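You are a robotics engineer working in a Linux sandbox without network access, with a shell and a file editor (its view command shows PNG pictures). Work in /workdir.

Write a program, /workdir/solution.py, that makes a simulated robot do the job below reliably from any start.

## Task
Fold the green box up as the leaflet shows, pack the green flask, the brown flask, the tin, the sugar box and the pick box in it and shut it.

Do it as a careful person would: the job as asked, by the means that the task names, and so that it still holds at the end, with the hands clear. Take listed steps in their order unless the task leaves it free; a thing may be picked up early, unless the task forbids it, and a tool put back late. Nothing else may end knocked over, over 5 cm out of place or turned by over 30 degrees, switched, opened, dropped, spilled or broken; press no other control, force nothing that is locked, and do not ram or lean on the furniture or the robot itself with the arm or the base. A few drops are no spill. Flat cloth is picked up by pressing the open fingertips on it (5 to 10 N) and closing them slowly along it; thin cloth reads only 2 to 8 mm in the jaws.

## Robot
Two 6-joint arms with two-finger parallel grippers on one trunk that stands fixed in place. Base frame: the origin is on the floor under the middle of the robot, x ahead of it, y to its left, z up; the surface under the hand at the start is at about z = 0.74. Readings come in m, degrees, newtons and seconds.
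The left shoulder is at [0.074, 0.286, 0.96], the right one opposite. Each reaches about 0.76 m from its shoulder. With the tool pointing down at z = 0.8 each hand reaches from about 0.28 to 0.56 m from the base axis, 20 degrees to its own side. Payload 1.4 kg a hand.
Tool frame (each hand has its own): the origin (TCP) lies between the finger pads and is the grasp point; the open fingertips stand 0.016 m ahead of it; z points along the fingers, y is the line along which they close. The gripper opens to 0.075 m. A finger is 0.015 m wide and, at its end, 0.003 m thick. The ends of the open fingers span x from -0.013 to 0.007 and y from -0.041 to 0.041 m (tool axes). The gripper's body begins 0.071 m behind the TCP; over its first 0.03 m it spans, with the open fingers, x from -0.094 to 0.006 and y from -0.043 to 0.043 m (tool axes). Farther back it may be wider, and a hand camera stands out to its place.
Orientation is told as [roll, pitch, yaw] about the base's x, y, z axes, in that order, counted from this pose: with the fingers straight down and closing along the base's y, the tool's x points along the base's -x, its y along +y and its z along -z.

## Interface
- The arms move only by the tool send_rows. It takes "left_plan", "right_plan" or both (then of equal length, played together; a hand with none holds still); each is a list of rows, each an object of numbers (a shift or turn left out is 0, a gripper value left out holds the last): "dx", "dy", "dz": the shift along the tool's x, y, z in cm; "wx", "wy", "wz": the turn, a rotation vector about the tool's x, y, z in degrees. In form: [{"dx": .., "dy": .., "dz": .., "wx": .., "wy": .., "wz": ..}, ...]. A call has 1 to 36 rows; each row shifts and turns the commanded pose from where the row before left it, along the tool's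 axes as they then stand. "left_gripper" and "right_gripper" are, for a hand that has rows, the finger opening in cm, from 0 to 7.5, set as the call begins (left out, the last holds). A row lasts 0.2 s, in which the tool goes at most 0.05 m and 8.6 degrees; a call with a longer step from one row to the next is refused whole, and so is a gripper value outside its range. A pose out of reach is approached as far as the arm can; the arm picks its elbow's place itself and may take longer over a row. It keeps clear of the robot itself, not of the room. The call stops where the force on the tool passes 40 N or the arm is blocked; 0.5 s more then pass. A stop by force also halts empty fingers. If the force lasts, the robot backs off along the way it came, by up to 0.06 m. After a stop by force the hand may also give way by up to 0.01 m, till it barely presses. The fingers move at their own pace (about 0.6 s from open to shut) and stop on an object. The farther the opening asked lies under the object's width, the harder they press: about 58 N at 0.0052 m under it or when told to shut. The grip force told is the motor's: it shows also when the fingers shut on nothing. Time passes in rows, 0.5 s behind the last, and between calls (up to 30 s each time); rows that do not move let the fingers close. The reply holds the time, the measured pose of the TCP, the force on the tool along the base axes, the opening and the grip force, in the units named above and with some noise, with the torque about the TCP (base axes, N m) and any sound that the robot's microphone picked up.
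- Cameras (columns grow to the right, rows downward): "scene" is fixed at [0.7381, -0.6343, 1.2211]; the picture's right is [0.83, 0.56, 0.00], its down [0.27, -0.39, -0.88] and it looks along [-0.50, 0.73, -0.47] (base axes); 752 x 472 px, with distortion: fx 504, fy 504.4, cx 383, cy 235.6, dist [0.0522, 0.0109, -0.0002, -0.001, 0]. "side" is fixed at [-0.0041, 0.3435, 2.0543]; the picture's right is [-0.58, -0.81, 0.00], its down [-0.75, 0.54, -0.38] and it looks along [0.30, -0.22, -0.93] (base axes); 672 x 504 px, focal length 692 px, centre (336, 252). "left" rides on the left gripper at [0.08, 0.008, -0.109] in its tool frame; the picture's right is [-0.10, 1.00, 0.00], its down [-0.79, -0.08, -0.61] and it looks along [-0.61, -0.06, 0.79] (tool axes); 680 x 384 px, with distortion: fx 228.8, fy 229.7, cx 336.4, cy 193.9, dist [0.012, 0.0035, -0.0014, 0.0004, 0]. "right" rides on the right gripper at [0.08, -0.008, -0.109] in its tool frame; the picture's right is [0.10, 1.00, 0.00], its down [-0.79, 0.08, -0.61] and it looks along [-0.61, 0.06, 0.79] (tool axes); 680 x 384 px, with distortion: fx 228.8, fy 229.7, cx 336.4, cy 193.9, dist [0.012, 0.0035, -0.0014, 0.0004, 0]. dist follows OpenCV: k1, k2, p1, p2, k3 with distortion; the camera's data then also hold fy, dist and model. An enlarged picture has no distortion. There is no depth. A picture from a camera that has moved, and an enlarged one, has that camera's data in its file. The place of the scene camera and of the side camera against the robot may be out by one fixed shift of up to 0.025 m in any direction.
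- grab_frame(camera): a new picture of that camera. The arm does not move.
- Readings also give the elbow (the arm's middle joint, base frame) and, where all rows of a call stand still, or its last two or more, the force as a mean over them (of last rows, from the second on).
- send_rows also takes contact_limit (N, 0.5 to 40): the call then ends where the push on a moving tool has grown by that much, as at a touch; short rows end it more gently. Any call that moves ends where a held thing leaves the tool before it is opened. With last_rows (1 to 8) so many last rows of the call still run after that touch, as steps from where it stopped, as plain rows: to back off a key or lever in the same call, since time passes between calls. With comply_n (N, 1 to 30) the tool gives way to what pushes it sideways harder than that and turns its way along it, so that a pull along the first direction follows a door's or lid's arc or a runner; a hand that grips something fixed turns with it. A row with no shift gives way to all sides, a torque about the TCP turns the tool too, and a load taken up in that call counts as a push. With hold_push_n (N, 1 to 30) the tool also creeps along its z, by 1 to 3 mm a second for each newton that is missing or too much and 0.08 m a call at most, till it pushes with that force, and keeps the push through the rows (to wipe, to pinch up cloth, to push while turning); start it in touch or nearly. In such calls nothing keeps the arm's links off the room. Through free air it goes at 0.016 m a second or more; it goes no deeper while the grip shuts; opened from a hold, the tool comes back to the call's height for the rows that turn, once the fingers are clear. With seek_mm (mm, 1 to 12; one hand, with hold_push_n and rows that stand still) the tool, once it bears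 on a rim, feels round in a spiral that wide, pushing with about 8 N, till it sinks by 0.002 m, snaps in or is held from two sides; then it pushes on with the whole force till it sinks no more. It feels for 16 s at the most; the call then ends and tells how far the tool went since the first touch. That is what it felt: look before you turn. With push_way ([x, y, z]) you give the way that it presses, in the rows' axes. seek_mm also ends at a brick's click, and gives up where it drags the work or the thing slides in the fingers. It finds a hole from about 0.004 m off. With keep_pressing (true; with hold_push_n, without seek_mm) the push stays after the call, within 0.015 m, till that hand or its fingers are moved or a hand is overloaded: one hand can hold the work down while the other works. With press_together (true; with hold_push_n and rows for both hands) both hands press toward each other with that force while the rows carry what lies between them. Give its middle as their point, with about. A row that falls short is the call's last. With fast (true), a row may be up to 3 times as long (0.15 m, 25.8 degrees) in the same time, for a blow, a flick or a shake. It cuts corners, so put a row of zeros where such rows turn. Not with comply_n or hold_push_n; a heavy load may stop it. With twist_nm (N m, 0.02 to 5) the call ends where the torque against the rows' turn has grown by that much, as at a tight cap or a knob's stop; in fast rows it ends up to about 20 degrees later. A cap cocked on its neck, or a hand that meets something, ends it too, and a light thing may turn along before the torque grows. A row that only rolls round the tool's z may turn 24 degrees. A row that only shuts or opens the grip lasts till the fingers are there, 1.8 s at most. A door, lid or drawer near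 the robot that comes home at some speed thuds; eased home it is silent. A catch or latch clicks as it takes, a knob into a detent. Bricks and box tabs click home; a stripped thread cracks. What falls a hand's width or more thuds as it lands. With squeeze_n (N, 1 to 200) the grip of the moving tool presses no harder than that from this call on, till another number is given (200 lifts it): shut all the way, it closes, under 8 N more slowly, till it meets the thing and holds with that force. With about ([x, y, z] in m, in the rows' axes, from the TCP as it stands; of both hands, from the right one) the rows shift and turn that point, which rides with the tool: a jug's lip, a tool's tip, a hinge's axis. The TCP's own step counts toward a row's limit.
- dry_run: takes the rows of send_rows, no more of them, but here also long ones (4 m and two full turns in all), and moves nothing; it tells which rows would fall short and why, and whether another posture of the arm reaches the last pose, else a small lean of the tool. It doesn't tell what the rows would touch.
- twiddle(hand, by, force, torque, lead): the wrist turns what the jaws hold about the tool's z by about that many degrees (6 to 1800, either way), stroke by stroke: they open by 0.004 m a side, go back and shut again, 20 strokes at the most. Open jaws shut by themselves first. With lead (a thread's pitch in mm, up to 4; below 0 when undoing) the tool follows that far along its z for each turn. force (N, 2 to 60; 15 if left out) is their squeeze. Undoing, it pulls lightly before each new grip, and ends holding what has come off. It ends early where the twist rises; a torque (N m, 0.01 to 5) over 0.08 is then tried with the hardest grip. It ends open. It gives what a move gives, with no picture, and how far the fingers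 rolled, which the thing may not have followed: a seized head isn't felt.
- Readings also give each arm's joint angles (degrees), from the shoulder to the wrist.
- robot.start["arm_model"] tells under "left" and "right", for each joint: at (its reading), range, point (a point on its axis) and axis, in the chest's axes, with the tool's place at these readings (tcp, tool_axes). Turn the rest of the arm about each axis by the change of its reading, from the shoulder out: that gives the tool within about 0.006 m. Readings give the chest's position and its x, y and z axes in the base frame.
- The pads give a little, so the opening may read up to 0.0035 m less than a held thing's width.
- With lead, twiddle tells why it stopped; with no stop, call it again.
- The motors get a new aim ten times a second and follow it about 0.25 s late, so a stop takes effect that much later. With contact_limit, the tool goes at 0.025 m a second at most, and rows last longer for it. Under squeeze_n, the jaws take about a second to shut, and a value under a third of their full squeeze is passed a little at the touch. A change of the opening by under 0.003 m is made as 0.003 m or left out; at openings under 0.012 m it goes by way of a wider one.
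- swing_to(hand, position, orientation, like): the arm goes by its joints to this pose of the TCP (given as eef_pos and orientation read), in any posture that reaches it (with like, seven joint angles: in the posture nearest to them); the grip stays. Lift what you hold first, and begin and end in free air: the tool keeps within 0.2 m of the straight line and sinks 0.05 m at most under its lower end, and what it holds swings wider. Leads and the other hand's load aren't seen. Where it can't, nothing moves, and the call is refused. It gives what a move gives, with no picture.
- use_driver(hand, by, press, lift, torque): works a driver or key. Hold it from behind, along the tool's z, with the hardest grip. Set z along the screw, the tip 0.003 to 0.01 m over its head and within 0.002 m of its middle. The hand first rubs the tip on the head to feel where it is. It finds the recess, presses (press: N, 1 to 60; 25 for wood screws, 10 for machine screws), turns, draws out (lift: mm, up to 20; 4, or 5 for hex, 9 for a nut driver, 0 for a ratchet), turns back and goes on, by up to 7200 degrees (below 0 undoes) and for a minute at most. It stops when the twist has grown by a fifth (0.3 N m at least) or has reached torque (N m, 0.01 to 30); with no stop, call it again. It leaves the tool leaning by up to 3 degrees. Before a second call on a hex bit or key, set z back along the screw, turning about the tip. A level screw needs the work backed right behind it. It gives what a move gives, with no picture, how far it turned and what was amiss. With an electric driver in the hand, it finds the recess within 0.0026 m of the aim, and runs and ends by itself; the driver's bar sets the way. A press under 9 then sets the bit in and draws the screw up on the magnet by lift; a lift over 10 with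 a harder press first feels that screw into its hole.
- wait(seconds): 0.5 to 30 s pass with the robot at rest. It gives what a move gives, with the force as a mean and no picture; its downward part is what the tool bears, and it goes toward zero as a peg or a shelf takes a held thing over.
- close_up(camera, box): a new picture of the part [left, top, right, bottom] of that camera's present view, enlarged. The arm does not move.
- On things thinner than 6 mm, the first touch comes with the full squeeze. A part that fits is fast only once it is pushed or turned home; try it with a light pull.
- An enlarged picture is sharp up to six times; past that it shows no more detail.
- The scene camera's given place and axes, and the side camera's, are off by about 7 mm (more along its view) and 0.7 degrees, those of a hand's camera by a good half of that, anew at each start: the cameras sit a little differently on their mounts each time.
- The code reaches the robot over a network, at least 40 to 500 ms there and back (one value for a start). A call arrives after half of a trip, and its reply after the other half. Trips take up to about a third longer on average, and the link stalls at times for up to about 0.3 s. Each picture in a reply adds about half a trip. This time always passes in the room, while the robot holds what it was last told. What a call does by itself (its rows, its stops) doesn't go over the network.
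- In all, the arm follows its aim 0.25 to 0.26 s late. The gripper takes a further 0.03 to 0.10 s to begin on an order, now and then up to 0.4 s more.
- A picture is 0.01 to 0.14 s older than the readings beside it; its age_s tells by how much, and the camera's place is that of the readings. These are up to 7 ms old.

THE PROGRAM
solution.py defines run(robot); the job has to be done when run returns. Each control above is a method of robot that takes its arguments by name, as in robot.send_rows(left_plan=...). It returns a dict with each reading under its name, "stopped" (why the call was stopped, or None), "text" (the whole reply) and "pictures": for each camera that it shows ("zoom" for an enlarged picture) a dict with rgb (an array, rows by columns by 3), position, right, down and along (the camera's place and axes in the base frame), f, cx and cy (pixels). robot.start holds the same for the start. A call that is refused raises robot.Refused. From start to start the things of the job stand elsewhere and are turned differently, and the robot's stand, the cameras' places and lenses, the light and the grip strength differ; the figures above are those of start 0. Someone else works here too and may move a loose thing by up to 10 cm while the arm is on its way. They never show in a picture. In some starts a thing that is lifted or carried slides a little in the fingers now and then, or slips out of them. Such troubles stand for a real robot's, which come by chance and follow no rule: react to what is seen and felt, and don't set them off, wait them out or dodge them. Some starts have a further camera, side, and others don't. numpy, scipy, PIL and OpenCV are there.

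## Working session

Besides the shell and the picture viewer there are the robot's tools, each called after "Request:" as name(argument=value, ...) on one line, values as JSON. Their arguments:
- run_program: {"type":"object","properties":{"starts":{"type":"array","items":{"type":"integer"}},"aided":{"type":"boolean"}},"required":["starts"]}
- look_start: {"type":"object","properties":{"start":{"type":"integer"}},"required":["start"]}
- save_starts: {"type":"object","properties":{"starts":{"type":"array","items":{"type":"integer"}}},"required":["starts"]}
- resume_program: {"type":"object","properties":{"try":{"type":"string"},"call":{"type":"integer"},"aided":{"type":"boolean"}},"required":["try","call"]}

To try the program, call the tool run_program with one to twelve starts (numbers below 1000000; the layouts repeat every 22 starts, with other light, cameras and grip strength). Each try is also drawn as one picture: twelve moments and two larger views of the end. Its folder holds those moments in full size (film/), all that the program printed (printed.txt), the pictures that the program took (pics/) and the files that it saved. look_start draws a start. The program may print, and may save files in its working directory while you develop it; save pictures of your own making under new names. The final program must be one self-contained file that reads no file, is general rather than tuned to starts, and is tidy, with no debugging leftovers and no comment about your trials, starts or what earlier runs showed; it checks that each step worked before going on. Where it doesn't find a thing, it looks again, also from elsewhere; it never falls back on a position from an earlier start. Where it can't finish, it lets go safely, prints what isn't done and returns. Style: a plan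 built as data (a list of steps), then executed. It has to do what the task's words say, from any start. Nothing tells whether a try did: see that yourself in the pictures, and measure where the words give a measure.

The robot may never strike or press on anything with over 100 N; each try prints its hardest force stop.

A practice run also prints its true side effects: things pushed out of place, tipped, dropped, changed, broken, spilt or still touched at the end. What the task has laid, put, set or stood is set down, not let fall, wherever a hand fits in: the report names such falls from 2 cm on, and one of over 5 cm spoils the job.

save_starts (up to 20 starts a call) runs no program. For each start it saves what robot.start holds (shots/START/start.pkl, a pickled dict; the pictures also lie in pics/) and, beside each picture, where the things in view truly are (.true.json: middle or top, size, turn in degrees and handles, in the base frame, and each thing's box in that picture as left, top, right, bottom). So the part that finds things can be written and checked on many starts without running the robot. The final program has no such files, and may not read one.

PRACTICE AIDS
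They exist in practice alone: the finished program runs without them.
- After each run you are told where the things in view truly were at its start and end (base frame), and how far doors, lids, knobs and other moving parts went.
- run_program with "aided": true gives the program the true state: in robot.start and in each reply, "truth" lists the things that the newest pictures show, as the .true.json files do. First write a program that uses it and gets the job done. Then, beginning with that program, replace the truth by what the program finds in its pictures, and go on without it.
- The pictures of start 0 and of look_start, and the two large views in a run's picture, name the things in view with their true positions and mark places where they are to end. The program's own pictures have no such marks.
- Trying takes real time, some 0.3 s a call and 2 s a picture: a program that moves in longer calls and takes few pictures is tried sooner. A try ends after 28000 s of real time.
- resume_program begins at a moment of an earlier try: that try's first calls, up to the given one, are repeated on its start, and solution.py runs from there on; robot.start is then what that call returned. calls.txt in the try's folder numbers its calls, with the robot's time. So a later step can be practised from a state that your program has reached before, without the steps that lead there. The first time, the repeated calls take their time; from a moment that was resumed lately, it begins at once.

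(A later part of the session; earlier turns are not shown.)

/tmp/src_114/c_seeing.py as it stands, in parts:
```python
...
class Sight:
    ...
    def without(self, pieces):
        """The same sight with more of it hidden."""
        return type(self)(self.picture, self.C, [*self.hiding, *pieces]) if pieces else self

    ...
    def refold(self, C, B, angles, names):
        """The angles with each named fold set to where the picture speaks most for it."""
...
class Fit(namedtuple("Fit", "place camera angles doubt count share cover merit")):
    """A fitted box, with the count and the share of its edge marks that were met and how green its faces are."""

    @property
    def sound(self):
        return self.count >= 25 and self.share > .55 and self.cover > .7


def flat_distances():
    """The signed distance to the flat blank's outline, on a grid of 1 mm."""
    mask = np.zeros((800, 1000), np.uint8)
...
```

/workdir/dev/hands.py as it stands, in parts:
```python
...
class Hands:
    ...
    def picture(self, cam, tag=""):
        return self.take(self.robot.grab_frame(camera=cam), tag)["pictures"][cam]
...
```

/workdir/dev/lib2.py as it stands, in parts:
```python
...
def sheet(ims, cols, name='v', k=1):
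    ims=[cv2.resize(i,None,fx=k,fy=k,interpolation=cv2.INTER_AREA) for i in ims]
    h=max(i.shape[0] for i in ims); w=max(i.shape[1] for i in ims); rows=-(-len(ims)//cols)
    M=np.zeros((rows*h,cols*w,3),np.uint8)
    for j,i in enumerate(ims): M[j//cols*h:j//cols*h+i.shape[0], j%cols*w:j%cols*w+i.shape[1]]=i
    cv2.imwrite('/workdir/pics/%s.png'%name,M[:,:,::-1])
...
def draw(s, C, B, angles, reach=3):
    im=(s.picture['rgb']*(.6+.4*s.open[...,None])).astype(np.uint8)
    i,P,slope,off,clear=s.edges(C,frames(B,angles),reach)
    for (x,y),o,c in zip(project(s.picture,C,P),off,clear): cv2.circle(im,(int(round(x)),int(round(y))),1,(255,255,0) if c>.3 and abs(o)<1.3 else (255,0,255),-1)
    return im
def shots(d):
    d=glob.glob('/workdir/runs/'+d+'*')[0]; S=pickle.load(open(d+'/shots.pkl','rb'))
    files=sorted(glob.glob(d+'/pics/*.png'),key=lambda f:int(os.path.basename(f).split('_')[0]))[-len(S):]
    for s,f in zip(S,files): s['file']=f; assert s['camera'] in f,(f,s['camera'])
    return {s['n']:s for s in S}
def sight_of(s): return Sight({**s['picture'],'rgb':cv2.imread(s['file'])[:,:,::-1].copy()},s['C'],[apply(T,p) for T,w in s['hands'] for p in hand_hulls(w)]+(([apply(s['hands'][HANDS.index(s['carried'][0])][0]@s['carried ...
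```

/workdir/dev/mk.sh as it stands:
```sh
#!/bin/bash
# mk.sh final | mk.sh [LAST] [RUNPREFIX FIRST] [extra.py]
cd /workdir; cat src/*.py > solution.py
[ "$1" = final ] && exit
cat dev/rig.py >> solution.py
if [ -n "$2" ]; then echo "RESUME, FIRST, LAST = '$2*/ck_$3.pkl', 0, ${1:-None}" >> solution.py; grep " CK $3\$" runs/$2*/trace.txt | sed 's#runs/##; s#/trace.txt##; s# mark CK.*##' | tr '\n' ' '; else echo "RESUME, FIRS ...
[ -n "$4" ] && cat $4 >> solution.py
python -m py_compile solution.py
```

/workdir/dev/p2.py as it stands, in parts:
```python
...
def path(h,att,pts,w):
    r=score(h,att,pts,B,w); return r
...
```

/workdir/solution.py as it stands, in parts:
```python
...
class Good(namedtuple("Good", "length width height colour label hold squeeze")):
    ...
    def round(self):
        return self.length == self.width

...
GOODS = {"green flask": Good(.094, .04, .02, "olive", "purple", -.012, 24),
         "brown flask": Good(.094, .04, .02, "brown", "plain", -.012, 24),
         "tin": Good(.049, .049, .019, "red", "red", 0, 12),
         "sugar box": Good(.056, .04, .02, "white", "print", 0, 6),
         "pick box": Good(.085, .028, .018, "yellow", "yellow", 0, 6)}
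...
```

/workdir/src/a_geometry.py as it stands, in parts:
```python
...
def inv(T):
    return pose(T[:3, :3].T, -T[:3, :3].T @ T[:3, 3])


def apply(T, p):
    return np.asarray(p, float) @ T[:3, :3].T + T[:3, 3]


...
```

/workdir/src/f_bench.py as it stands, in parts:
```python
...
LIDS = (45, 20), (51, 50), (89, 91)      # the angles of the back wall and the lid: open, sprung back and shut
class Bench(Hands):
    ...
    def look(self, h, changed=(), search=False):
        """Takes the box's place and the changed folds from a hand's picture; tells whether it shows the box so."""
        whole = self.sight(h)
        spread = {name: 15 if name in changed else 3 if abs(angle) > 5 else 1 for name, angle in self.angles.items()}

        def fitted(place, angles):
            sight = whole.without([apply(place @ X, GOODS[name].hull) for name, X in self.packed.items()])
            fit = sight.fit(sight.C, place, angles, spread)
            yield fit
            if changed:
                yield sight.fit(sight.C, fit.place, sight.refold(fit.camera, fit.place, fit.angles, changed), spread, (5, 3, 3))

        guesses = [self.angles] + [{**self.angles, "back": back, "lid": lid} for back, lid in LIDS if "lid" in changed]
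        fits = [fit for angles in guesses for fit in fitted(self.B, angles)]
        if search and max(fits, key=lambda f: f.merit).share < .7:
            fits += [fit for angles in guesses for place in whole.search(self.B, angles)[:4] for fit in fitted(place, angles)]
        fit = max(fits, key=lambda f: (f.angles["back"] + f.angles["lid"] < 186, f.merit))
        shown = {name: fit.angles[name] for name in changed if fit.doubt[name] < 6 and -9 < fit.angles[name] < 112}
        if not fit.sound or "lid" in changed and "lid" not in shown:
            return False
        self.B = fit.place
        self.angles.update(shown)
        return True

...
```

```bash
cd /workdir && export OMP_NUM_THREADS=1 && cat dev/lib2.py | head -60 && cat > /tmp/lidchk.py <<'EOF'
exec(open('/workdir/dev/lib2.py').read())
for f in sorted(glob.glob('/workdir/src/[e-f]_*.py')): exec(compile(open(f).read(), f, 'exec'))
r='117_start1029'
S=shots(r)
for n in (635,644,669,690,699):
    if n not in S: print('no',n); continue
    s=S[n]; whole=sight_of(s); changed=s['changed']; A=s['angles']
    print(n,changed,{k:round(v) for k,v in s['tA'].items() if k in('back','lid','flap','far wing','near wing')}, {k:round(A[k]) for k in('back','lid','flap','far wing','near wing')})
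    spread = {name: 15 if name in changed else 3 if abs(angle) > 5 else 1 for name, angle in A.items()}
    for g in [A]+[{**A,'back':b,'lid':l} for b,l in LIDS]:
        sight=whole.without([apply(s['B'] @ X, GOODS[name].hull) for name, X in s.get('packed',{}).items()])
        fit=sight.fit(sight.C,s['B'],g,spread)
        f2=sight.fit(sight.C, fit.place, sight.refold(fit.camera, fit.place, fit.angles, changed), spread, (5, 3, 3))
        for f in (fit,f2):
            print('   ',round(g['back']),round(g['lid']),'->',round(f.angles['back']),round(f.angles['lid']),'cnt',f.count,'share %.2f cover %.2f merit %.1f'%(f.share,f.cover,f.merit),'doubt %.1f %.1f'%(f.doubt['back'],f.doubt['lid']))
    if n==635: cv2.imwrite('/tmp/lid635.png',cv2.resize(s['picture']['rgb'][:,:,::-1] if 'picture' in s else whole.picture['rgb'][:,:,::-1],None,fx=1.5,fy=1.5))
EOF
python /tmp/lidchk.py
```

```text
import os, sys, glob, pickle, time, json
for f in sorted(glob.glob('/workdir/src/[a-d]_*.py')): exec(compile(open(f).read(), f, 'exec'))
np.set_printoptions(precision=4, suppress=True, linewidth=170)
def sheet(ims, cols, name='v', k=1):
    ims=[cv2.resize(i,None,fx=k,fy=k,interpolation=cv2.INTER_AREA) for i in ims]
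    h=max(i.shape[0] for i in ims); w=max(i.shape[1] for i in ims); rows=-(-len(ims)//cols)
    M=np.zeros((rows*h,cols*w,3),np.uint8)
    for j,i in enumerate(ims): M[j//cols*h:j//cols*h+i.shape[0], j%cols*w:j%cols*w+i.shape[1]]=i
    cv2.imwrite('/workdir/pics/%s.png'%name,M[:,:,::-1])
def last(k=1): return sorted(glob.glob('/workdir/runs/*'))[-k]
def load(d=None):
    d=d or last(); d=d if os.path.isdir(d) else glob.glob('/workdir/runs/'+d+'*')[0]
    return pickle.load(open(d+'/log.pkl','rb'))
def true_name(n): return n[10:].replace("left", "far").replace("right", "near").replace("lid wing", "wing").replace("lid flap", "flap").replace(" side", "").replace("wall top", "top").replace(" wall", "")
def truth(l):
    T=l.get("truth",[]); b=[t for t in T if t["name"]=="green box"]
    return (planar(*b[0]["centre"][:2],.7414,b[0]["yaw"]+180) if b else None), {true_name(t["name"]):t["now"] for t in T if "now" in t}
def draw(s, C, B, angles, reach=3):
    im=(s.picture['rgb']*(.6+.4*s.open[...,None])).astype(np.uint8)
    i,P,slope,off,clear=s.edges(C,frames(B,angles),reach)
    for (x,y),o,c in zip(project(s.picture,C,P),off,clear): cv2.circle(im,(int(round(x)),int(round(y))),1,(255,255,0) if c>.3 and abs(o)<1.3 else (255,0,255),-1)
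    return im
def shots(d):
    d=glob.glob('/workdir/runs/'+d+'*')[0]; S=pickle.load(open(d+'/shots.pkl','rb'))
    files=sorted(glob.glob(d+'/pics/*.png'),key=lambda f:int(os.path.basename(f).split('_')[0]))[-len(S):]
    for s,f in zip(S,files): s['file']=f; assert s['camera'] in f,(f,s['camera'])
    return {s['n']:s for s in S}
def sight_of(s): return Sight({**s['picture'],'rgb':cv2.imread(s['file'])[:,:,::-1].copy()},s['C'],[apply(T,p) for T,w in s['hands'] for p in hand_hulls(w)]+(([apply(s['hands'][HANDS.index(s['carried'][0])][0]@s['carried'][2],GOODS[s['carried'][1]].hull)] if s.get('carried') else []) if 'changed' in s else []))
635 ('back', 'lid') {'near wing': 95, 'lid': 95, 'back': 88, 'flap': 85, 'far wing': 89} {'back': 89, 'lid': 91, 'flap': 88, 'far wing': 89, 'near wing': 96}
    89 91 -> 86 96 cnt 235 share 0.93 cover 0.89 merit 248.6 doubt 0.8 1.3
    89 91 -> 87 66 cnt 257 share 0.93 cover 0.86 merit 260.4 doubt 0.8 3.4
    45 20 -> 45 20 cnt 184 share 0.48 cover 0.27 merit -121.7 doubt 10.4 10.9
    45 20 -> 87 78 cnt 255 share 0.95 cover 0.88 merit 263.3 doubt 0.9 4.7
    51 50 -> 51 50 cnt 181 share 0.68 cover 0.60 merit 134.7 doubt 15.0 15.0
    51 50 -> 86 77 cnt 231 share 0.92 cover 0.87 merit 243.9 doubt 0.8 13.3
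    89 91 -> 86 96 cnt 235 share 0.93 cover 0.89 merit 248.6 doubt 0.8 1.3
    89 91 -> 87 66 cnt 257 share 0.93 cover 0.86 merit 260.4 doubt 0.8 3.4Traceback (most recent call last):
  File "/tmp/lidchk.py", line 16, in <module>
    if n==635: cv2.imwrite('/tmp/lid635.png',cv2.resize(s['picture']['rgb'][:,:,::-1] if 'picture' in s else whole.picture['rgb'][:,:,::-1],None,fx=1.5,fy=1.5))
                                                        ~~~~~~~~~~~~^^^^^^^
KeyError: 'rgb'
```

```bash
cd /workdir && export OMP_NUM_THREADS=1 && python - <<'EOF'
s=open('/tmp/lidchk.py').read()
s=s.replace("""    if n==635: cv2.imwrite('/tmp/lid635.png',cv2.resize(s['picture']['rgb'][:,:,::-1] if 'picture' in s else whole.picture['rgb'][:,:,::-1],None,fx=1.5,fy=1.5))
""","""            if n==635: ims.append(draw(sight,f.camera,f.place,f.angles))
    if n==635: sheet([whole.picture['rgb']]+[ims[i] for i in (0,1,3)],2,'lid635')
""").replace("S=shots(r)","S=shots(r); ims=[]")
open('/tmp/lidchk.py','w').write(s)
EOF
python /tmp/lidchk.py
```

```text
635 ('back', 'lid') {'near wing': 95, 'lid': 95, 'back': 88, 'flap': 85, 'far wing': 89} {'back': 89, 'lid': 91, 'flap': 88, 'far wing': 89, 'near wing': 96}
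    89 91 -> 86 96 cnt 235 share 0.93 cover 0.89 merit 248.6 doubt 0.8 1.3
    89 91 -> 87 66 cnt 257 share 0.93 cover 0.86 merit 260.4 doubt 0.8 3.4
    45 20 -> 45 20 cnt 184 share 0.48 cover 0.27 merit -121.7 doubt 10.4 10.9
    45 20 -> 87 78 cnt 255 share 0.95 cover 0.88 merit 263.3 doubt 0.9 4.7
    51 50 -> 51 50 cnt 181 share 0.68 cover 0.60 merit 134.7 doubt 15.0 15.0
    51 50 -> 86 77 cnt 231 share 0.92 cover 0.87 merit 243.9 doubt 0.8 13.3
    89 91 -> 86 96 cnt 235 share 0.93 cover 0.89 merit 248.6 doubt 0.8 1.3
    89 91 -> 87 66 cnt 257 share 0.93 cover 0.86 merit 260.4 doubt 0.8 3.4
644 ('back', 'lid') {'near wing': 95, 'lid': 95, 'back': 88, 'flap': 85, 'far wing': 89} {'back': 87, 'lid': 78, 'flap': 88, 'far wing': 89, 'near wing': 96}
    87 78 -> 84 89 cnt 158 share 0.84 cover 0.92 merit 191.9 doubt 1.3 13.3
    87 78 -> 84 45 cnt 171 share 0.85 cover 0.92 merit 200.4 doubt 1.9 3.9
    45 20 -> 41 27 cnt 119 share 0.37 cover 0.29 merit -127.2 doubt 4.1 5.1
    45 20 -> 84 79 cnt 158 share 0.85 cover 0.91 merit 191.8 doubt 1.3 13.5
    51 50 -> 51 50 cnt 113 share 0.50 cover 0.60 merit 78.7 doubt 13.8 15.0
    51 50 -> 85 79 cnt 158 share 0.85 cover 0.92 merit 192.6 doubt 1.4 13.5
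    89 91 -> 84 102 cnt 161 share 0.85 cover 0.93 merit 195.8 doubt 1.4 13.1
    89 91 -> 83 78 cnt 158 share 0.85 cover 0.91 merit 191.6 doubt 1.4 13.5
669 ('back', 'lid') {'near wing': 95, 'lid': 95, 'back': 88, 'flap': 85, 'far wing': 88} {'back': 89, 'lid': 91, 'flap': 88, 'far wing': 89, 'near wing': 96}
    89 91 -> 84 103 cnt 163 share 0.85 cover 0.96 merit 212.1 doubt 1.4 12.9
    89 91 -> 86 70 cnt 175 share 0.90 cover 0.94 merit 220.8 doubt 2.1 2.8
    45 20 -> 42 23 cnt 123 share 0.37 cover 0.29 merit -148.6 doubt 5.1 5.9
    45 20 -> 86 70 cnt 173 share 0.89 cover 0.94 merit 219.1 doubt 2.1 2.8
    51 50 -> 51 51 cnt 116 share 0.48 cover 0.59 merit 78.2 doubt 14.7 14.0
    51 50 -> 88 75 cnt 158 share 0.85 cover 0.94 merit 206.9 doubt 1.8 13.6
    89 91 -> 84 103 cnt 163 share 0.85 cover 0.96 merit 212.1 doubt 1.4 12.9
    89 91 -> 86 70 cnt 175 share 0.90 cover 0.94 merit 220.8 doubt 2.1 2.8
690 ('back', 'lid') {'near wing': 95, 'lid': 94, 'back': 88, 'flap': 86, 'far wing': 88} {'back': 89, 'lid': 91, 'flap': 88, 'far wing': 89, 'near wing': 96}
    89 91 -> 86 95 cnt 241 share 0.93 cover 0.88 merit 253.7 doubt 0.9 1.3
    89 91 -> 87 78 cnt 232 share 0.94 cover 0.87 merit 245.9 doubt 0.9 13.6
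    45 20 -> 40 27 cnt 194 share 0.48 cover 0.26 merit -126.7 doubt 4.2 5.0
    45 20 -> 87 74 cnt 231 share 0.93 cover 0.87 merit 245.0 doubt 0.9 13.6
    51 50 -> 51 50 cnt 186 share 0.64 cover 0.54 merit 114.9 doubt 15.0 15.0
    51 50 -> 88 41 cnt 251 share 0.93 cover 0.86 merit 257.7 doubt 0.9 3.4
    89 91 -> 86 95 cnt 241 share 0.93 cover 0.88 merit 253.7 doubt 0.9 1.3
    89 91 -> 87 78 cnt 232 share 0.94 cover 0.87 merit 245.9 doubt 0.9 13.6
699 ('back', 'lid') {'near wing': 95, 'lid': 94, 'back': 88, 'flap': 86, 'far wing': 88} {'back': 88, 'lid': 41, 'flap': 88, 'far wing': 89, 'near wing': 96}
    88 41 -> 87 42 cnt 248 share 0.92 cover 0.87 merit 256.0 doubt 0.9 3.3
    88 41 -> 87 42 cnt 249 share 0.93 cover 0.87 merit 257.2 doubt 0.9 3.4
    45 20 -> 41 26 cnt 190 share 0.48 cover 0.27 merit -109.6 doubt 4.3 5.1
    45 20 -> 87 42 cnt 250 share 0.93 cover 0.87 merit 258.1 doubt 0.9 3.4
    51 50 -> 51 50 cnt 187 share 0.63 cover 0.56 merit 122.3 doubt 15.0 15.0
    51 50 -> 87 78 cnt 236 share 0.93 cover 0.87 merit 248.9 doubt 0.9 13.3
    89 91 -> 86 95 cnt 241 share 0.93 cover 0.89 merit 254.9 doubt 0.8 1.2
    89 91 -> 87 78 cnt 234 share 0.93 cover 0.87 merit 247.6 doubt 0.9 13.4
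```

View /workdir/pics/lid635.png

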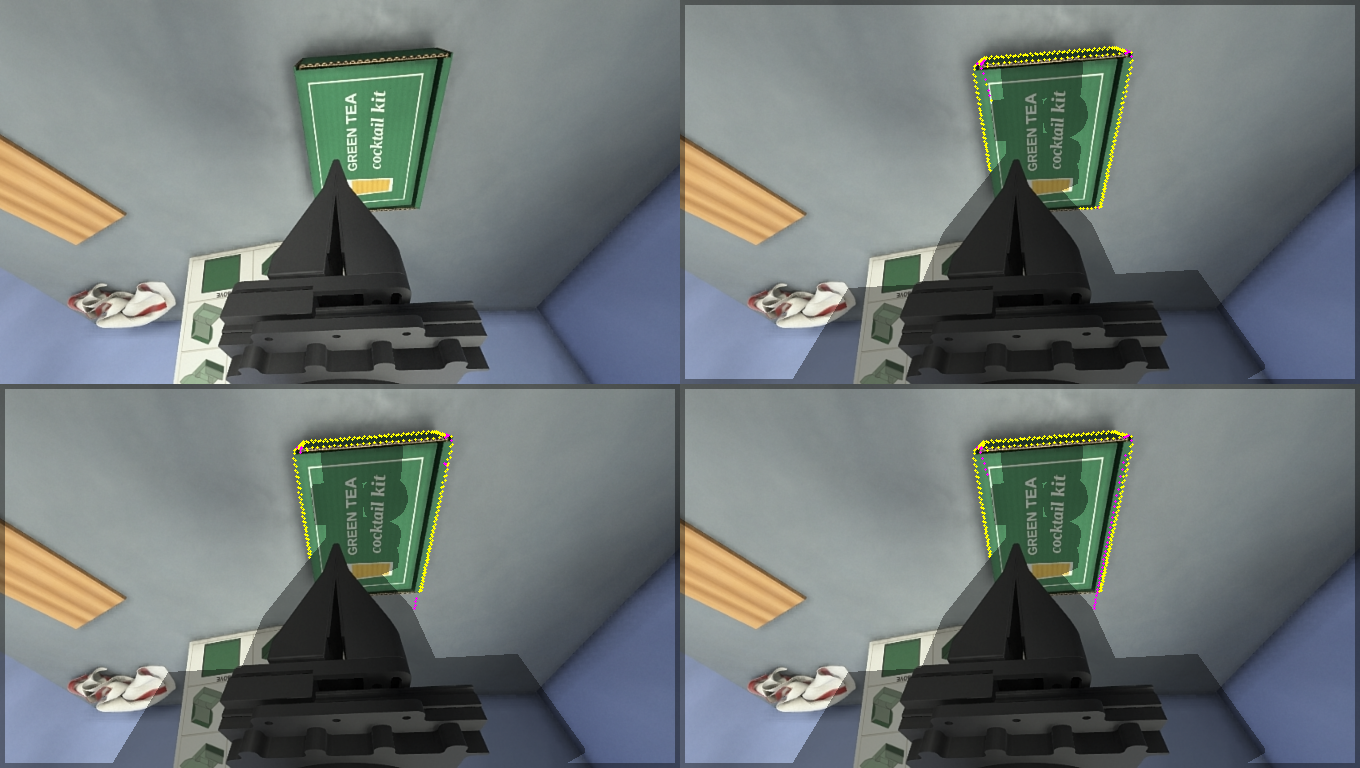

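```bash
cd /workdir && export OMP_NUM_THREADS=1 && cat > /tmp/lidstat.py <<'EOF'
exec(open('/workdir/dev/lib2.py').read())
for f in sorted(glob.glob('/workdir/src/[e-f]_*.py')): exec(compile(open(f).read(), f, 'exec'))
def one(r):
    out=[]
    try: S=shots(r)
    except Exception as e: return out
    for n,s in S.items():
        if 'lid' not in s.get('changed',()) or len(s.get('packed',{}))<5 or s['tB'] is None: continue
        whole=sight_of(s); changed=s['changed']; A=s['angles']
        spread = {name: 15 if name in changed else 3 if abs(angle) > 5 else 1 for name, angle in A.items()}
        fits=[]
        for g in [A]+[{**A,'back':b,'lid':l} for b,l in LIDS]:
            sight=whole.without([apply(s['B'] @ X, GOODS[name].hull) for name, X in s.get('packed',{}).items()])
            fit=sight.fit(sight.C,s['B'],g,spread)
            f2=sight.fit(sight.C, fit.place, sight.refold(fit.camera, fit.place, fit.angles, changed), spread, (5, 3, 3))
            fits+=[fit,f2]
        best=max(fits,key=lambda f: (f.angles["back"] + f.angles["lid"] < 186, f.merit)); shut=fits[6]
        gm=lambda f: f.merit-f.count+.3*f.count/max(f.share,1e-3)
        cam=apply(inv(s['B']),s['C'][:3,3])
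        out.append('%s:%d prior %d/%d true %d/%d best %d/%d m%.0f g%.0f | shut %d/%d m%.0f g%.0f d%.1f cam %s'%(r[:3]+r[9:],n,A['back'],A['lid'],s['tA']['back'],s['tA']['lid'],best.angles['back'],best.angles['lid'],best.merit,gm(best),shut.angles['back'],shut.angles['lid'],shut.merit,gm(shut),shut.doubt['lid'],cam[:2].round(2)))
    return out
if __name__=='__main__':
    from multiprocessing import Pool
    runs=[os.path.basename(d) for d in sorted(glob.glob('/workdir/runs/*')) if os.path.exists(d+'/shots.pkl') and int(os.path.basename(d)[:3])>=95]
    for o in Pool(2).map(one,runs):
        for l in o: print(l)
EOF
timeout 550 python /tmp/lidstat.py > /tmp/lidstat.txt; wc -l /tmp/lidstat.txt; awk '{split($5,t,"/"); split($7,b,"/"); if (t[1]+t[2]<178 || b[1]+b[2]<178) print}' /tmp/lidstat.txt | head -70
```

```text
66 /tmp/lidstat.txt
10023:647 prior 89/91 true 51/51 best 55/47 m273 g143 | shut 103/75 m212 g70 d1.3 cam [-0.14 -0.02]
10023:655 prior 55/47 true 51/51 best 56/45 m254 g129 | shut 97/81 m174 g72 d2.0 cam [-0.14 -0.02]
10023:678 prior 89/91 true 51/51 best 49/130 m249 g93 | shut 49/130 m249 g93 d8.4 cam [-0.14 -0.02]
10023:685 prior 49/91 true 51/51 best 57/44 m271 g131 | shut 103/74 m221 g70 d1.4 cam [-0.14 -0.02]
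10023:716 prior 89/91 true 51/51 best 52/50 m264 g128 | shut 103/74 m230 g70 d1.2 cam [-0.14 -0.03]
10023:724 prior 55/46 true 51/51 best 58/44 m251 g122 | shut 97/81 m200 g68 d2.1 cam [-0.14 -0.03]
10023:756 prior 89/91 true 48/49 best 51/46 m254 g101 | shut 52/125 m193 g82 d7.7 cam [-0.14 -0.02]
10023:764 prior 51/46 true 48/49 best 53/44 m297 g149 | shut 87/91 m205 g77 d1.5 cam [-0.14 -0.02]
10023:797 prior 89/91 true 51/51 best 55/47 m273 g121 | shut 103/75 m236 g66 d1.2 cam [-0.14 -0.02]
10035:621 prior 89/91 true 51/50 best 56/44 m333 g143 | shut 103/74 m264 g77 d1.1 cam [-0.15 -0.02]
10035:629 prior 52/48 true 51/50 best 53/47 m319 g135 | shut 103/74 m258 g71 d1.1 cam [-0.15 -0.02]
10035:649 prior 89/91 true 87/88 best 86/88 m250 g84 | shut 86/89 m248 g84 d1.0 cam [-0.15 -0.02]
10035:656 prior 86/88 true 87/88 best 85/89 m277 g89 | shut 85/89 m270 g89 d1.0 cam [-0.15 -0.02]
10037:655 prior 89/91 true 87/91 best 87/90 m242 g74 | shut 86/92 m238 g74 d1.2 cam [-0.15 -0.02]
10040:633 prior 89/91 true 86/82 best 86/82 m233 g68 | shut 85/83 m229 g68 d1.1 cam [-0.15 -0.01]
10040:640 prior 86/82 true 86/82 best 87/80 m230 g68 | shut 85/83 m229 g68 d1.1 cam [-0.15 -0.02]
10540:634 prior 89/91 true 87/91 best 86/91 m246 g69 | shut 86/92 m242 g69 d1.1 cam [-0.15 -0.02]
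1091000:627 prior 89/91 true 87/94 best 87/79 m265 g92 | shut 86/94 m262 g95 d1.1 cam [-0.15 -0.02]
1091014:588 prior 89/91 true 87/91 best 85/92 m253 g83 | shut 85/92 m253 g83 d1.1 cam [-0.15 -0.02]
1091021:657 prior 89/91 true 45/20 best 44/63 m73 g59 | shut 103/73 m5 g14 d1.7 cam [-0.15 -0.01]
1091021:665 prior 95/11 true 45/20 best 104/79 m-23 g12 | shut 89/80 m-37 g4 d3.0 cam [-0.15 -0.02]
1091021:667 prior 95/11 true 45/20 best 95/13 m81 g111 | shut 80/95 m38 g87 d7.3 cam [0.01 0.11]
1091021:675 prior 95/11 true 45/20 best 104/78 m-21 g7 | shut 89/82 m-48 g-1 d3.0 cam [-0.15 -0.02]
1091021:677 prior 95/11 true 45/20 best 67/52 m94 g119 | shut 81/91 m36 g87 d7.5 cam [0.01 0.11]
1091021:685 prior 95/11 true 45/20 best 104/79 m-13 g10 | shut 92/80 m-41 g5 d2.4 cam [-0.15 -0.02]
1091021:687 prior 95/11 true 45/20 best 95/13 m80 g112 | shut 81/94 m38 g88 d7.2 cam [0.01 0.11]
1091021:695 prior 95/11 true 45/20 best 100/16 m-13 g17 | shut 93/80 m-23 g8 d3.8 cam [-0.15 -0.02]
1091021:697 prior 95/11 true 45/20 best 95/13 m77 g109 | shut 81/96 m35 g88 d6.9 cam [0.01 0.11]
1171025:763 prior 89/91 true 87/93 best 86/91 m319 g135 | shut 86/91 m317 g135 d0.7 cam [0.01 0.11]
1171029:635 prior 89/91 true 87/94 best 86/78 m263 g89 | shut 85/95 m249 g90 d1.3 cam [-0.15 -0.02]
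1171029:644 prior 86/78 true 87/94 best 84/44 m200 g89 | shut 83/101 m196 g92 d13.1 cam [-0.14 -0.02]
1171029:669 prior 89/91 true 87/94 best 85/70 m221 g104 | shut 83/102 m212 g106 d12.9 cam [-0.14 -0.02]
1171029:690 prior 89/91 true 87/94 best 87/41 m258 g88 | shut 86/95 m254 g91 d1.3 cam [-0.14 -0.03]
1171029:699 prior 87/41 true 87/94 best 87/41 m258 g89 | shut 86/95 m255 g92 d1.2 cam [-0.15 -0.02]
1171044:602 prior 89/91 true 87/94 best 88/82 m255 g80 | shut 86/93 m253 g81 d1.1 cam [-0.15 -0.02]
```

```bash
cd /workdir && export OMP_NUM_THREADS=1 && python - <<'EOF'
p='src/f_bench.py'; s=open(p).read()
old="""        fit = max(fits, key=lambda f: (f.angles["back"] + f.angles["lid"] < 186, f.merit))
"""
new="""        fit = max(fits, key=lambda f: f.rank)
"""
assert old in s; open(p,'w').write(s.replace(old,new))
p='src/c_seeing.py'; s=open(p).read()
old="""        return self.count >= 25 and self.share > .55 and self.cover > .7
"""
new=old+'''
    @property
    def rank(self):
        """A lid cannot sink into the box, and a shut one is credited for the edges that it hides."""
        closed = self.angles["back"] + self.angles["lid"]
        return closed < 186, self.merit + 20 * (closed > 176 and self.angles["lid"] > 84)
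'''
assert old in s; open(p,'w').write(s.replace(old,new))
s=open('/tmp/lidstat.py').read()
s=s.replace('key=lambda f: (f.angles["back"] + f.angles["lid"] < 186, f.merit)','key=lambda f: f.rank')
open('/tmp/lidstat.py','w').write(s)
EOF
timeout 550 python /tmp/lidstat.py > /tmp/lidstat.txt; wc -l /tmp/lidstat.txt; awk '{split($5,t,"/"); split($7,b,"/"); if ((t[1]+t[2]<176) != (b[1]+b[2]<176)) print}' /tmp/lidstat.txt | head -70; dev/mk.sh; timeout 250 python dev/mock.py 5 | tail -5
```

```text
66 /tmp/lidstat.txt
10023:678 prior 89/91 true 51/51 best 49/130 m249 g93 | shut 49/130 m249 g93 d8.4 cam [-0.14 -0.02]
1091021:665 prior 95/11 true 45/20 best 104/79 m-23 g12 | shut 89/80 m-37 g4 d3.0 cam [-0.15 -0.02]
1091021:675 prior 95/11 true 45/20 best 104/78 m-21 g7 | shut 89/82 m-48 g-1 d3.0 cam [-0.15 -0.02]
1091021:685 prior 95/11 true 45/20 best 104/79 m-13 g10 | shut 92/80 m-41 g5 d2.4 cam [-0.15 -0.02]
1171029:669 prior 89/91 true 87/94 best 85/70 m221 g104 | shut 83/102 m212 g106 d12.9 cam [-0.14 -0.02]
5 calls 428 | rows | 4196 | (1, 'right', 'J4', 'station', 'park') | {'r.shut_lid.tuck_flap': -3} | cpu 21
```

```bash
cd /workdir && dev/mk.sh final && python -m py_compile solution.py && cp solution.py /tmp/final_118.py && rm -rf /tmp/src_118 && cp -r src /tmp/src_118 && wc solution.py && grep -n "open(\|pickle\|truth\|print(" solution.py; head -30 solution.py; python -m pyflakes solution.py 2>&1 | head
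```

```text
 1909 12538 96939 solution.py
1884:                print(f"Backing off: {trouble}")
1898:                print(f"Trying to {step.what}: {trouble}")
1907:            print("Not done: " + "; ".join(step.what for step in PLAN[i:]))
"""Folds the green mailer box, packs the five goods in it and shuts it.

The left hand folds and packs; the right hand holds the blank, passes the goods over and
pushes the lid. Both arms are calibrated against the flat blank with their own cameras.
Lengths are in m, angles in degrees and forces in N unless a comment says otherwise.
"""
import functools
import itertools
import re
from collections import namedtuple

import cv2
import numpy as np
from scipy import ndimage
from scipy.optimize import least_squares
from scipy.spatial.transform import Rotation

HANDS = ("left", "right")
TABLE = 0.74
UP = np.array([0, 0, 1.])
TIP = np.array([0, 0, .016])          # the fingertips in the tool's frame
DOWN = np.diag([-1., 1., -1.])        # the tool's axes at orientation 0, 0, 0


class Trouble(Exception):
    """Something did not go as meant; the step is begun anew."""


# ---------------------------------------------------------------- poses

python3.13: No module named pyflakes
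```

Request:
run_program(starts=[1046,1047,1048,1049,1050,1051,1052,1053,1054,1055,1056,1057])

```text
start 1046: the program ran to its end; ended at 1477 s after 617 calls; force stops 0; side effects: none; picture: runs/118_start1046/film.png
truly, at the start (base frame, m): green box middle [0.481, 0.203, 0.741], turned -170.0 degrees; green flask middle [0.427, -0.251, 0.758], turned -88.0 degrees; green box inside top [0.481, 0.202, 0.743], turned -170.0 degrees; brown flask middle [0.351, -0.254, 0.758], turned -88.0 degrees; tin middle [0.562, -0.203, 0.757], turned -88.0 degrees; sugar box middle [0.565, -0.293, 0.758], turned -88.0 degrees; pick box middle [0.496, -0.25, 0.757], turned -88.0 degrees; green box right back ear middle [0.369, 0.074, 0.741], turned to 0.0 degrees (shut 90.0, open 0.0); green box right side middle [0.35, 0.18, 0.741], turned to 0.0 degrees (shut 90.0, open 0.0); green box right lid wing middle [0.398, -0.029, 0.741], turned to 0.0 degrees (shut 90.0, open 0.0); green box right front ear middle [0.331, 0.286, 0.741], turned to -0.0 degrees (shut 90.0, open 0.0); green box back wall middle [0.5, 0.097, 0.741], turned to -0.0 degrees (shut 90.0, open 0.0); green box lid middle [0.518, -0.005, 0.741], turned to 0.0 degrees (shut 90.0, open 0.0); green box front wall middle [0.462, 0.31, 0.741], turned to -0.0 degrees (shut 90.0, open 0.0); kit goods board middle [0.458, -0.251, 0.744], turned -88.0 degrees; green box wall top middle [0.457, 0.339, 0.741], turned to -0.0 degrees (shut 90.0, open 0.0)
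truly, at the end (base frame, m): green box middle [0.422, 0.288, 0.741], turned -179.0 degrees; green flask middle [0.489, 0.288, 0.753], turned 91.0 degrees; green box inside top [0.422, 0.286, 0.743], turned -179.0 degrees; brown flask middle [0.441, 0.283, 0.753], turned 91.0 degrees; tin middle [0.387, 0.321, 0.752], turned -176.0 degrees; sugar box middle [0.393, 0.254, 0.753], turned -91.0 degrees; pick box middle [0.346, 0.284, 0.752], turned -89.0 degrees; green box wall top middle [0.42, 0.366, 0.795], turned to 89.8 degrees (shut 90.0, open 0.0); green box front wall middle [0.42, 0.37, 0.768], turned to 89.5 degrees (shut 90.0, open 0.0); kit goods board middle [0.458, -0.251, 0.744], turned -88.0 degrees; green box inner wall middle [0.42, 0.363, 0.768], turned to 89.4 degrees (shut 90.0, open 0.0); green box lid flap middle [0.42, 0.359, 0.77], turned to 87.8 degrees (shut 90.0, open 0.0); green box right lid wing middle [0.319, 0.283, 0.773], turned to 88.0 degrees (shut 90.0, open 0.0); green box right side middle [0.315, 0.286, 0.768], turned to 89.6 degrees (shut 90.0, open 0.0); green box lid middle [0.422, 0.282, 0.793], turned to 92.2 degrees (shut 90.0, open 0.0); green box left front ear middle [0.497, 0.368, 0.768], turned to 89.6 degrees (shut 90.0, open 0.0)
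truly, parts that move: green box right back ear turns from 90 (shut) to 0 (open) degrees: 0 at the start, -20.9 to 160.6 on the way, 93.1 at the end; green box right side turns from 90 (shut) to 0 (open) degrees: 0 at the start, 0 to 145.1 on the way, 89.6 at the end; green box right lid wing turns from 90 (shut) to 0 (open) degrees: 0 at the start, 0 to 147.8 on the way, 88 at the end; green box right front ear turns from 90 (shut) to 0 (open) degrees: -0 at the start, -20.8 to 146.5 on the way, 89.6 at the end; green box back wall turns from 90 (shut) to 0 (open) degrees: -0 at the start, -0.2 to 90.6 on the way, 88.8 at the end; green box lid turns from 90 (shut) to 0 (open) degrees: 0 at the start, -0.8 to 92.5 on the way, 92.2 at the end; green box front wall turns from 90 (shut) to 0 (open) degrees: -0 at the start, -0 to 90.8 on the way, 89.5 at the end; green box wall top turns from 90 (shut) to 0 (open) degrees: -0 at the start, -0 to 109.5 on the way, 89.8 at the end

start 1047: the program ran to its end; ended at 1627 s after 659 calls; force stops 0; side effects: none; picture: runs/118_start1047/film.png
truly, at the start (base frame, m): green box middle [0.485, 0.259, 0.741], turned 178.0 degrees; green flask middle [0.484, -0.258, 0.758], turned -75.0 degrees; green box inside top [0.485, 0.257, 0.743], turned 178.0 degrees; brown flask middle [0.411, -0.278, 0.758], turned -75.0 degrees; tin middle [0.604, -0.181, 0.757], turned -75.0 degrees; sugar box middle [0.628, -0.268, 0.758], turned -75.0 degrees; pick box middle [0.551, -0.241, 0.757], turned -75.0 degrees; green box right lid wing middle [0.356, 0.048, 0.741], turned to 0.0 degrees (shut 90.0, open 0.0); green box right back ear middle [0.349, 0.156, 0.741], turned to 0.0 degrees (shut 90.0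, open 0.0); green box lid middle [0.478, 0.048, 0.741], turned to 0.0 degrees (shut 90.0, open 0.0); green box back wall middle [0.482, 0.15, 0.741], turned to -0.0 degrees (shut 90.0, open 0.0); green box right side middle [0.352, 0.263, 0.741], turned to 0.0 degrees (shut 90.0, open 0.0); green box lid flap middle [0.475, -0.051, 0.741], turned to 0.0 degrees (shut 90.0, open 0.0); green box left lid wing middle [0.601, 0.04, 0.741], turned to 0.0 degrees (shut 90.0, open 0.0); green box right front ear middle [0.356, 0.371, 0.741], turned to -0.0 degrees (shut 90.0, open 0.0); green box left back ear middle [0.615, 0.147, 0.741], turned to 0.0 degrees (shut 90.0, open 0.0)
truly, at the end (base frame, m): green box middle [0.422, 0.277, 0.741], turned -180.0 degrees; green flask middle [0.489, 0.275, 0.753], turned 87.0 degrees; green box inside top [0.422, 0.275, 0.743], turned -180.0 degrees; tin middle [0.392, 0.247, 0.752], turned -165.0 degrees; sugar box middle [0.389, 0.313, 0.753], turned -91.0 degrees; pick box middle [0.348, 0.278, 0.752], turned -90.0 degrees; green box right front ear middle [0.345, 0.355, 0.768], turned to 89.6 degrees (shut 90.0, open 0.0); green box wall top middle [0.422, 0.356, 0.794], turned to 91.9 degrees (shut 90.0, open 0.0); green box front wall middle [0.422, 0.359, 0.768], turned to 89.5 degrees (shut 90.0, open 0.0); green box inner wall middle [0.422, 0.352, 0.768], turned to 87.3 degrees (shut 90.0, open 0.0); green box lid flap middle [0.422, 0.347, 0.77], turned to 86.8 degrees (shut 90.0, open 0.0); green box right lid wing middle [0.32, 0.273, 0.773], turned to 91.1 degrees (shut 90.0, open 0.0); green box right side middle [0.315, 0.277, 0.768], turned to 89.7 degrees (shut 90.0, open 0.0); green box lid middle [0.422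, 0.27, 0.793], turned to 93.0 degrees (shut 90.0, open 0.0); kit goods board middle [0.514, -0.251, 0.744], turned -75.0 degrees; green box left front ear middle [0.499, 0.356, 0.768], turned to 89.6 degrees (shut 90.0, open 0.0)
truly, parts that move: green box right lid wing turns from 90 (shut) to 0 (open) degrees: 0 at the start, 0 to 153.7 on the way, 91.1 at the end; green box right back ear turns from 90 (shut) to 0 (open) degrees: 0 at the start, -19.9 to 159.7 on the way, 90.1 at the end; green box lid turns from 90 (shut) to 0 (open) degrees: 0 at the start, -0.9 to 94 on the way, 93 at the end; green box back wall turns from 90 (shut) to 0 (open) degrees: -0 at the start, -0.4 to 90.6 on the way, 87.7 at the end; green box right side turns from 90 (shut) to 0 (open) degrees: 0 at the start, 0 to 144.3 on the way, 89.7 at the end; green box lid flap turns from 90 (shut) to 0 (open) degrees: 0 at the start, 0 to 122.8 on the way, 86.8 at the end; green box left lid wing turns from 90 (shut) to 0 (open) degrees: 0 at the start, 0 to 150.3 on the way, 89.3 at the end; green box right front ear turns from 90 (shut) to 0 (open) degrees: -0 at the start, -19.6 to 147.1 on the way, 89.6 at the end
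Trying to pack the green flask: the fingers do not get round the green flask

start 1048: the program ran to its end; ended at 1764 s after 693 calls; force stops 0; side effects: none; picture: runs/118_start1048/film.png
truly, at the start (base frame, m): green box middle [0.412, 0.144, 0.741], turned 174.0 degrees; green flask middle [0.378, -0.354, 0.758], turned -85.0 degrees; green box inside top [0.412, 0.142, 0.743], turned 174.0 degrees; brown flask middle [0.302, -0.361, 0.758], turned -85.0 degrees; tin middle [0.51, -0.299, 0.757], turned -85.0 degrees; sugar box middle [0.518, -0.388, 0.758], turned -85.0 degrees; pick box middle [0.447, -0.349, 0.757], turned -85.0 degrees; green box right lid wing middle [0.268, -0.057, 0.741], turned to 0.0 degrees (shut 90.0, open 0.0); green box right back ear middle [0.268, 0.05, 0.741], turned to 0.0 degrees (shut 90.0, open 0.0); green box lid middle [0.39, -0.066, 0.741], turned to 0.0 degrees (shut 90.0, open 0.0); green box back wall middle [0.401, 0.036, 0.741], turned to -0.0 degrees (shut 90.0, open 0.0); green box right side middle [0.279, 0.157, 0.741], turned to 0.0 degrees (shut 90.0, open 0.0); green box lid flap middle [0.38, -0.164, 0.741], turned to 0.0 degrees (shut 90.0, open 0.0); green box left lid wing middle [0.512, -0.082, 0.741], turned to 0.0 degrees (shut 90.0, open 0.0); green box left back ear middle [0.533, 0.023, 0.741], turned to 0.0 degrees (shut 90.0, open 0.0); green box right front ear middle [0.29, 0.264, 0.741], turned to -0.0 degrees (shut 90.0, open 0.0)
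truly, at the end (base frame, m): green box middle [0.429, 0.278, 0.741], turned -180.0 degrees; green flask middle [0.498, 0.283, 0.753], turned -90.0 degrees; green box inside top [0.429, 0.276, 0.743], turned -180.0 degrees; brown flask middle [0.448, 0.278, 0.753], turned -88.0 degrees; tin middle [0.404, 0.247, 0.752], turned -171.0 degrees; sugar box middle [0.396, 0.312, 0.753], turned -90.0 degrees; pick box middle [0.356, 0.276, 0.752], turned -88.0 degrees; green box right front ear middle [0.351, 0.356, 0.768], turned to 89.6 degrees (shut 90.0, open 0.0); green box wall top middle [0.429, 0.357, 0.794], turned to 93.9 degrees (shut 90.0, open 0.0); kit goods board middle [0.409, -0.353, 0.744], turned -85.0 degrees; green box front wall middle [0.429, 0.36, 0.768], turned to 89.5 degrees (shut 90.0, open 0.0); green box inner wall middle [0.429, 0.353, 0.768], turned to 85.4 degrees (shut 90.0, open 0.0); green box lid flap middle [0.429, 0.348, 0.766], turned to 85.0 degrees (shut 90.0, open 0.0); green box right side middle [0.323, 0.277, 0.768], turned to 89.8 degrees (shut 90.0, open 0.0); green box right lid wing middle [0.328, 0.273, 0.771], turned to 90.9 degrees (shut 90.0, open 0.0); green box lid middle [0.429, 0.271, 0.791], turned to 94.7 degrees (shut 90.0, open 0.0)
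truly, parts that move: green box right lid wing turns from 90 (shut) to 0 (open) degrees: 0 at the start, 0 to 153.6 on the way, 90.9 at the end; green box right back ear turns from 90 (shut) to 0 (open) degrees: 0 at the start, -25.4 to 171.3 on the way, 89.5 at the end; green box lid turns from 90 (shut) to 0 (open) degrees: 0 at the start, -0.7 to 94.7 on the way, 94.7 at the end; green box back wall turns from 90 (shut) to 0 (open) degrees: -0 at the start, -0.2 to 90.6 on the way, 87.8 at the end; green box right side turns from 90 (shut) to 0 (open) degrees: 0 at the start, 0 to 146.2 on the way, 89.8 at the end; green box lid flap turns from 90 (shut) to 0 (open) degrees: 0 at the start, 0 to 114.9 on the way, 85 at the end; green box left lid wing turns from 90 (shut) to 0 (open) degrees: 0 at the start, 0 to 159.7 on the way, 94.5 at the end; green box left back ear turns from 90 (shut) to 0 (open) degrees: 0 at the start, -22.1 to 160.7 on the way, 94 at the end
Trying to fold the near wing in: the near wing panel slips from the fingers
Trying to pack the sugar box: stopped in row 11 (right hand): the held thing left the tool; the commanded pose is now the measured one

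start 1049: the program ran to its end; ended at 1707 s after 691 calls; force stops 1, the hardest at 40 N; side effects: none; picture: runs/118_start1049/film.png
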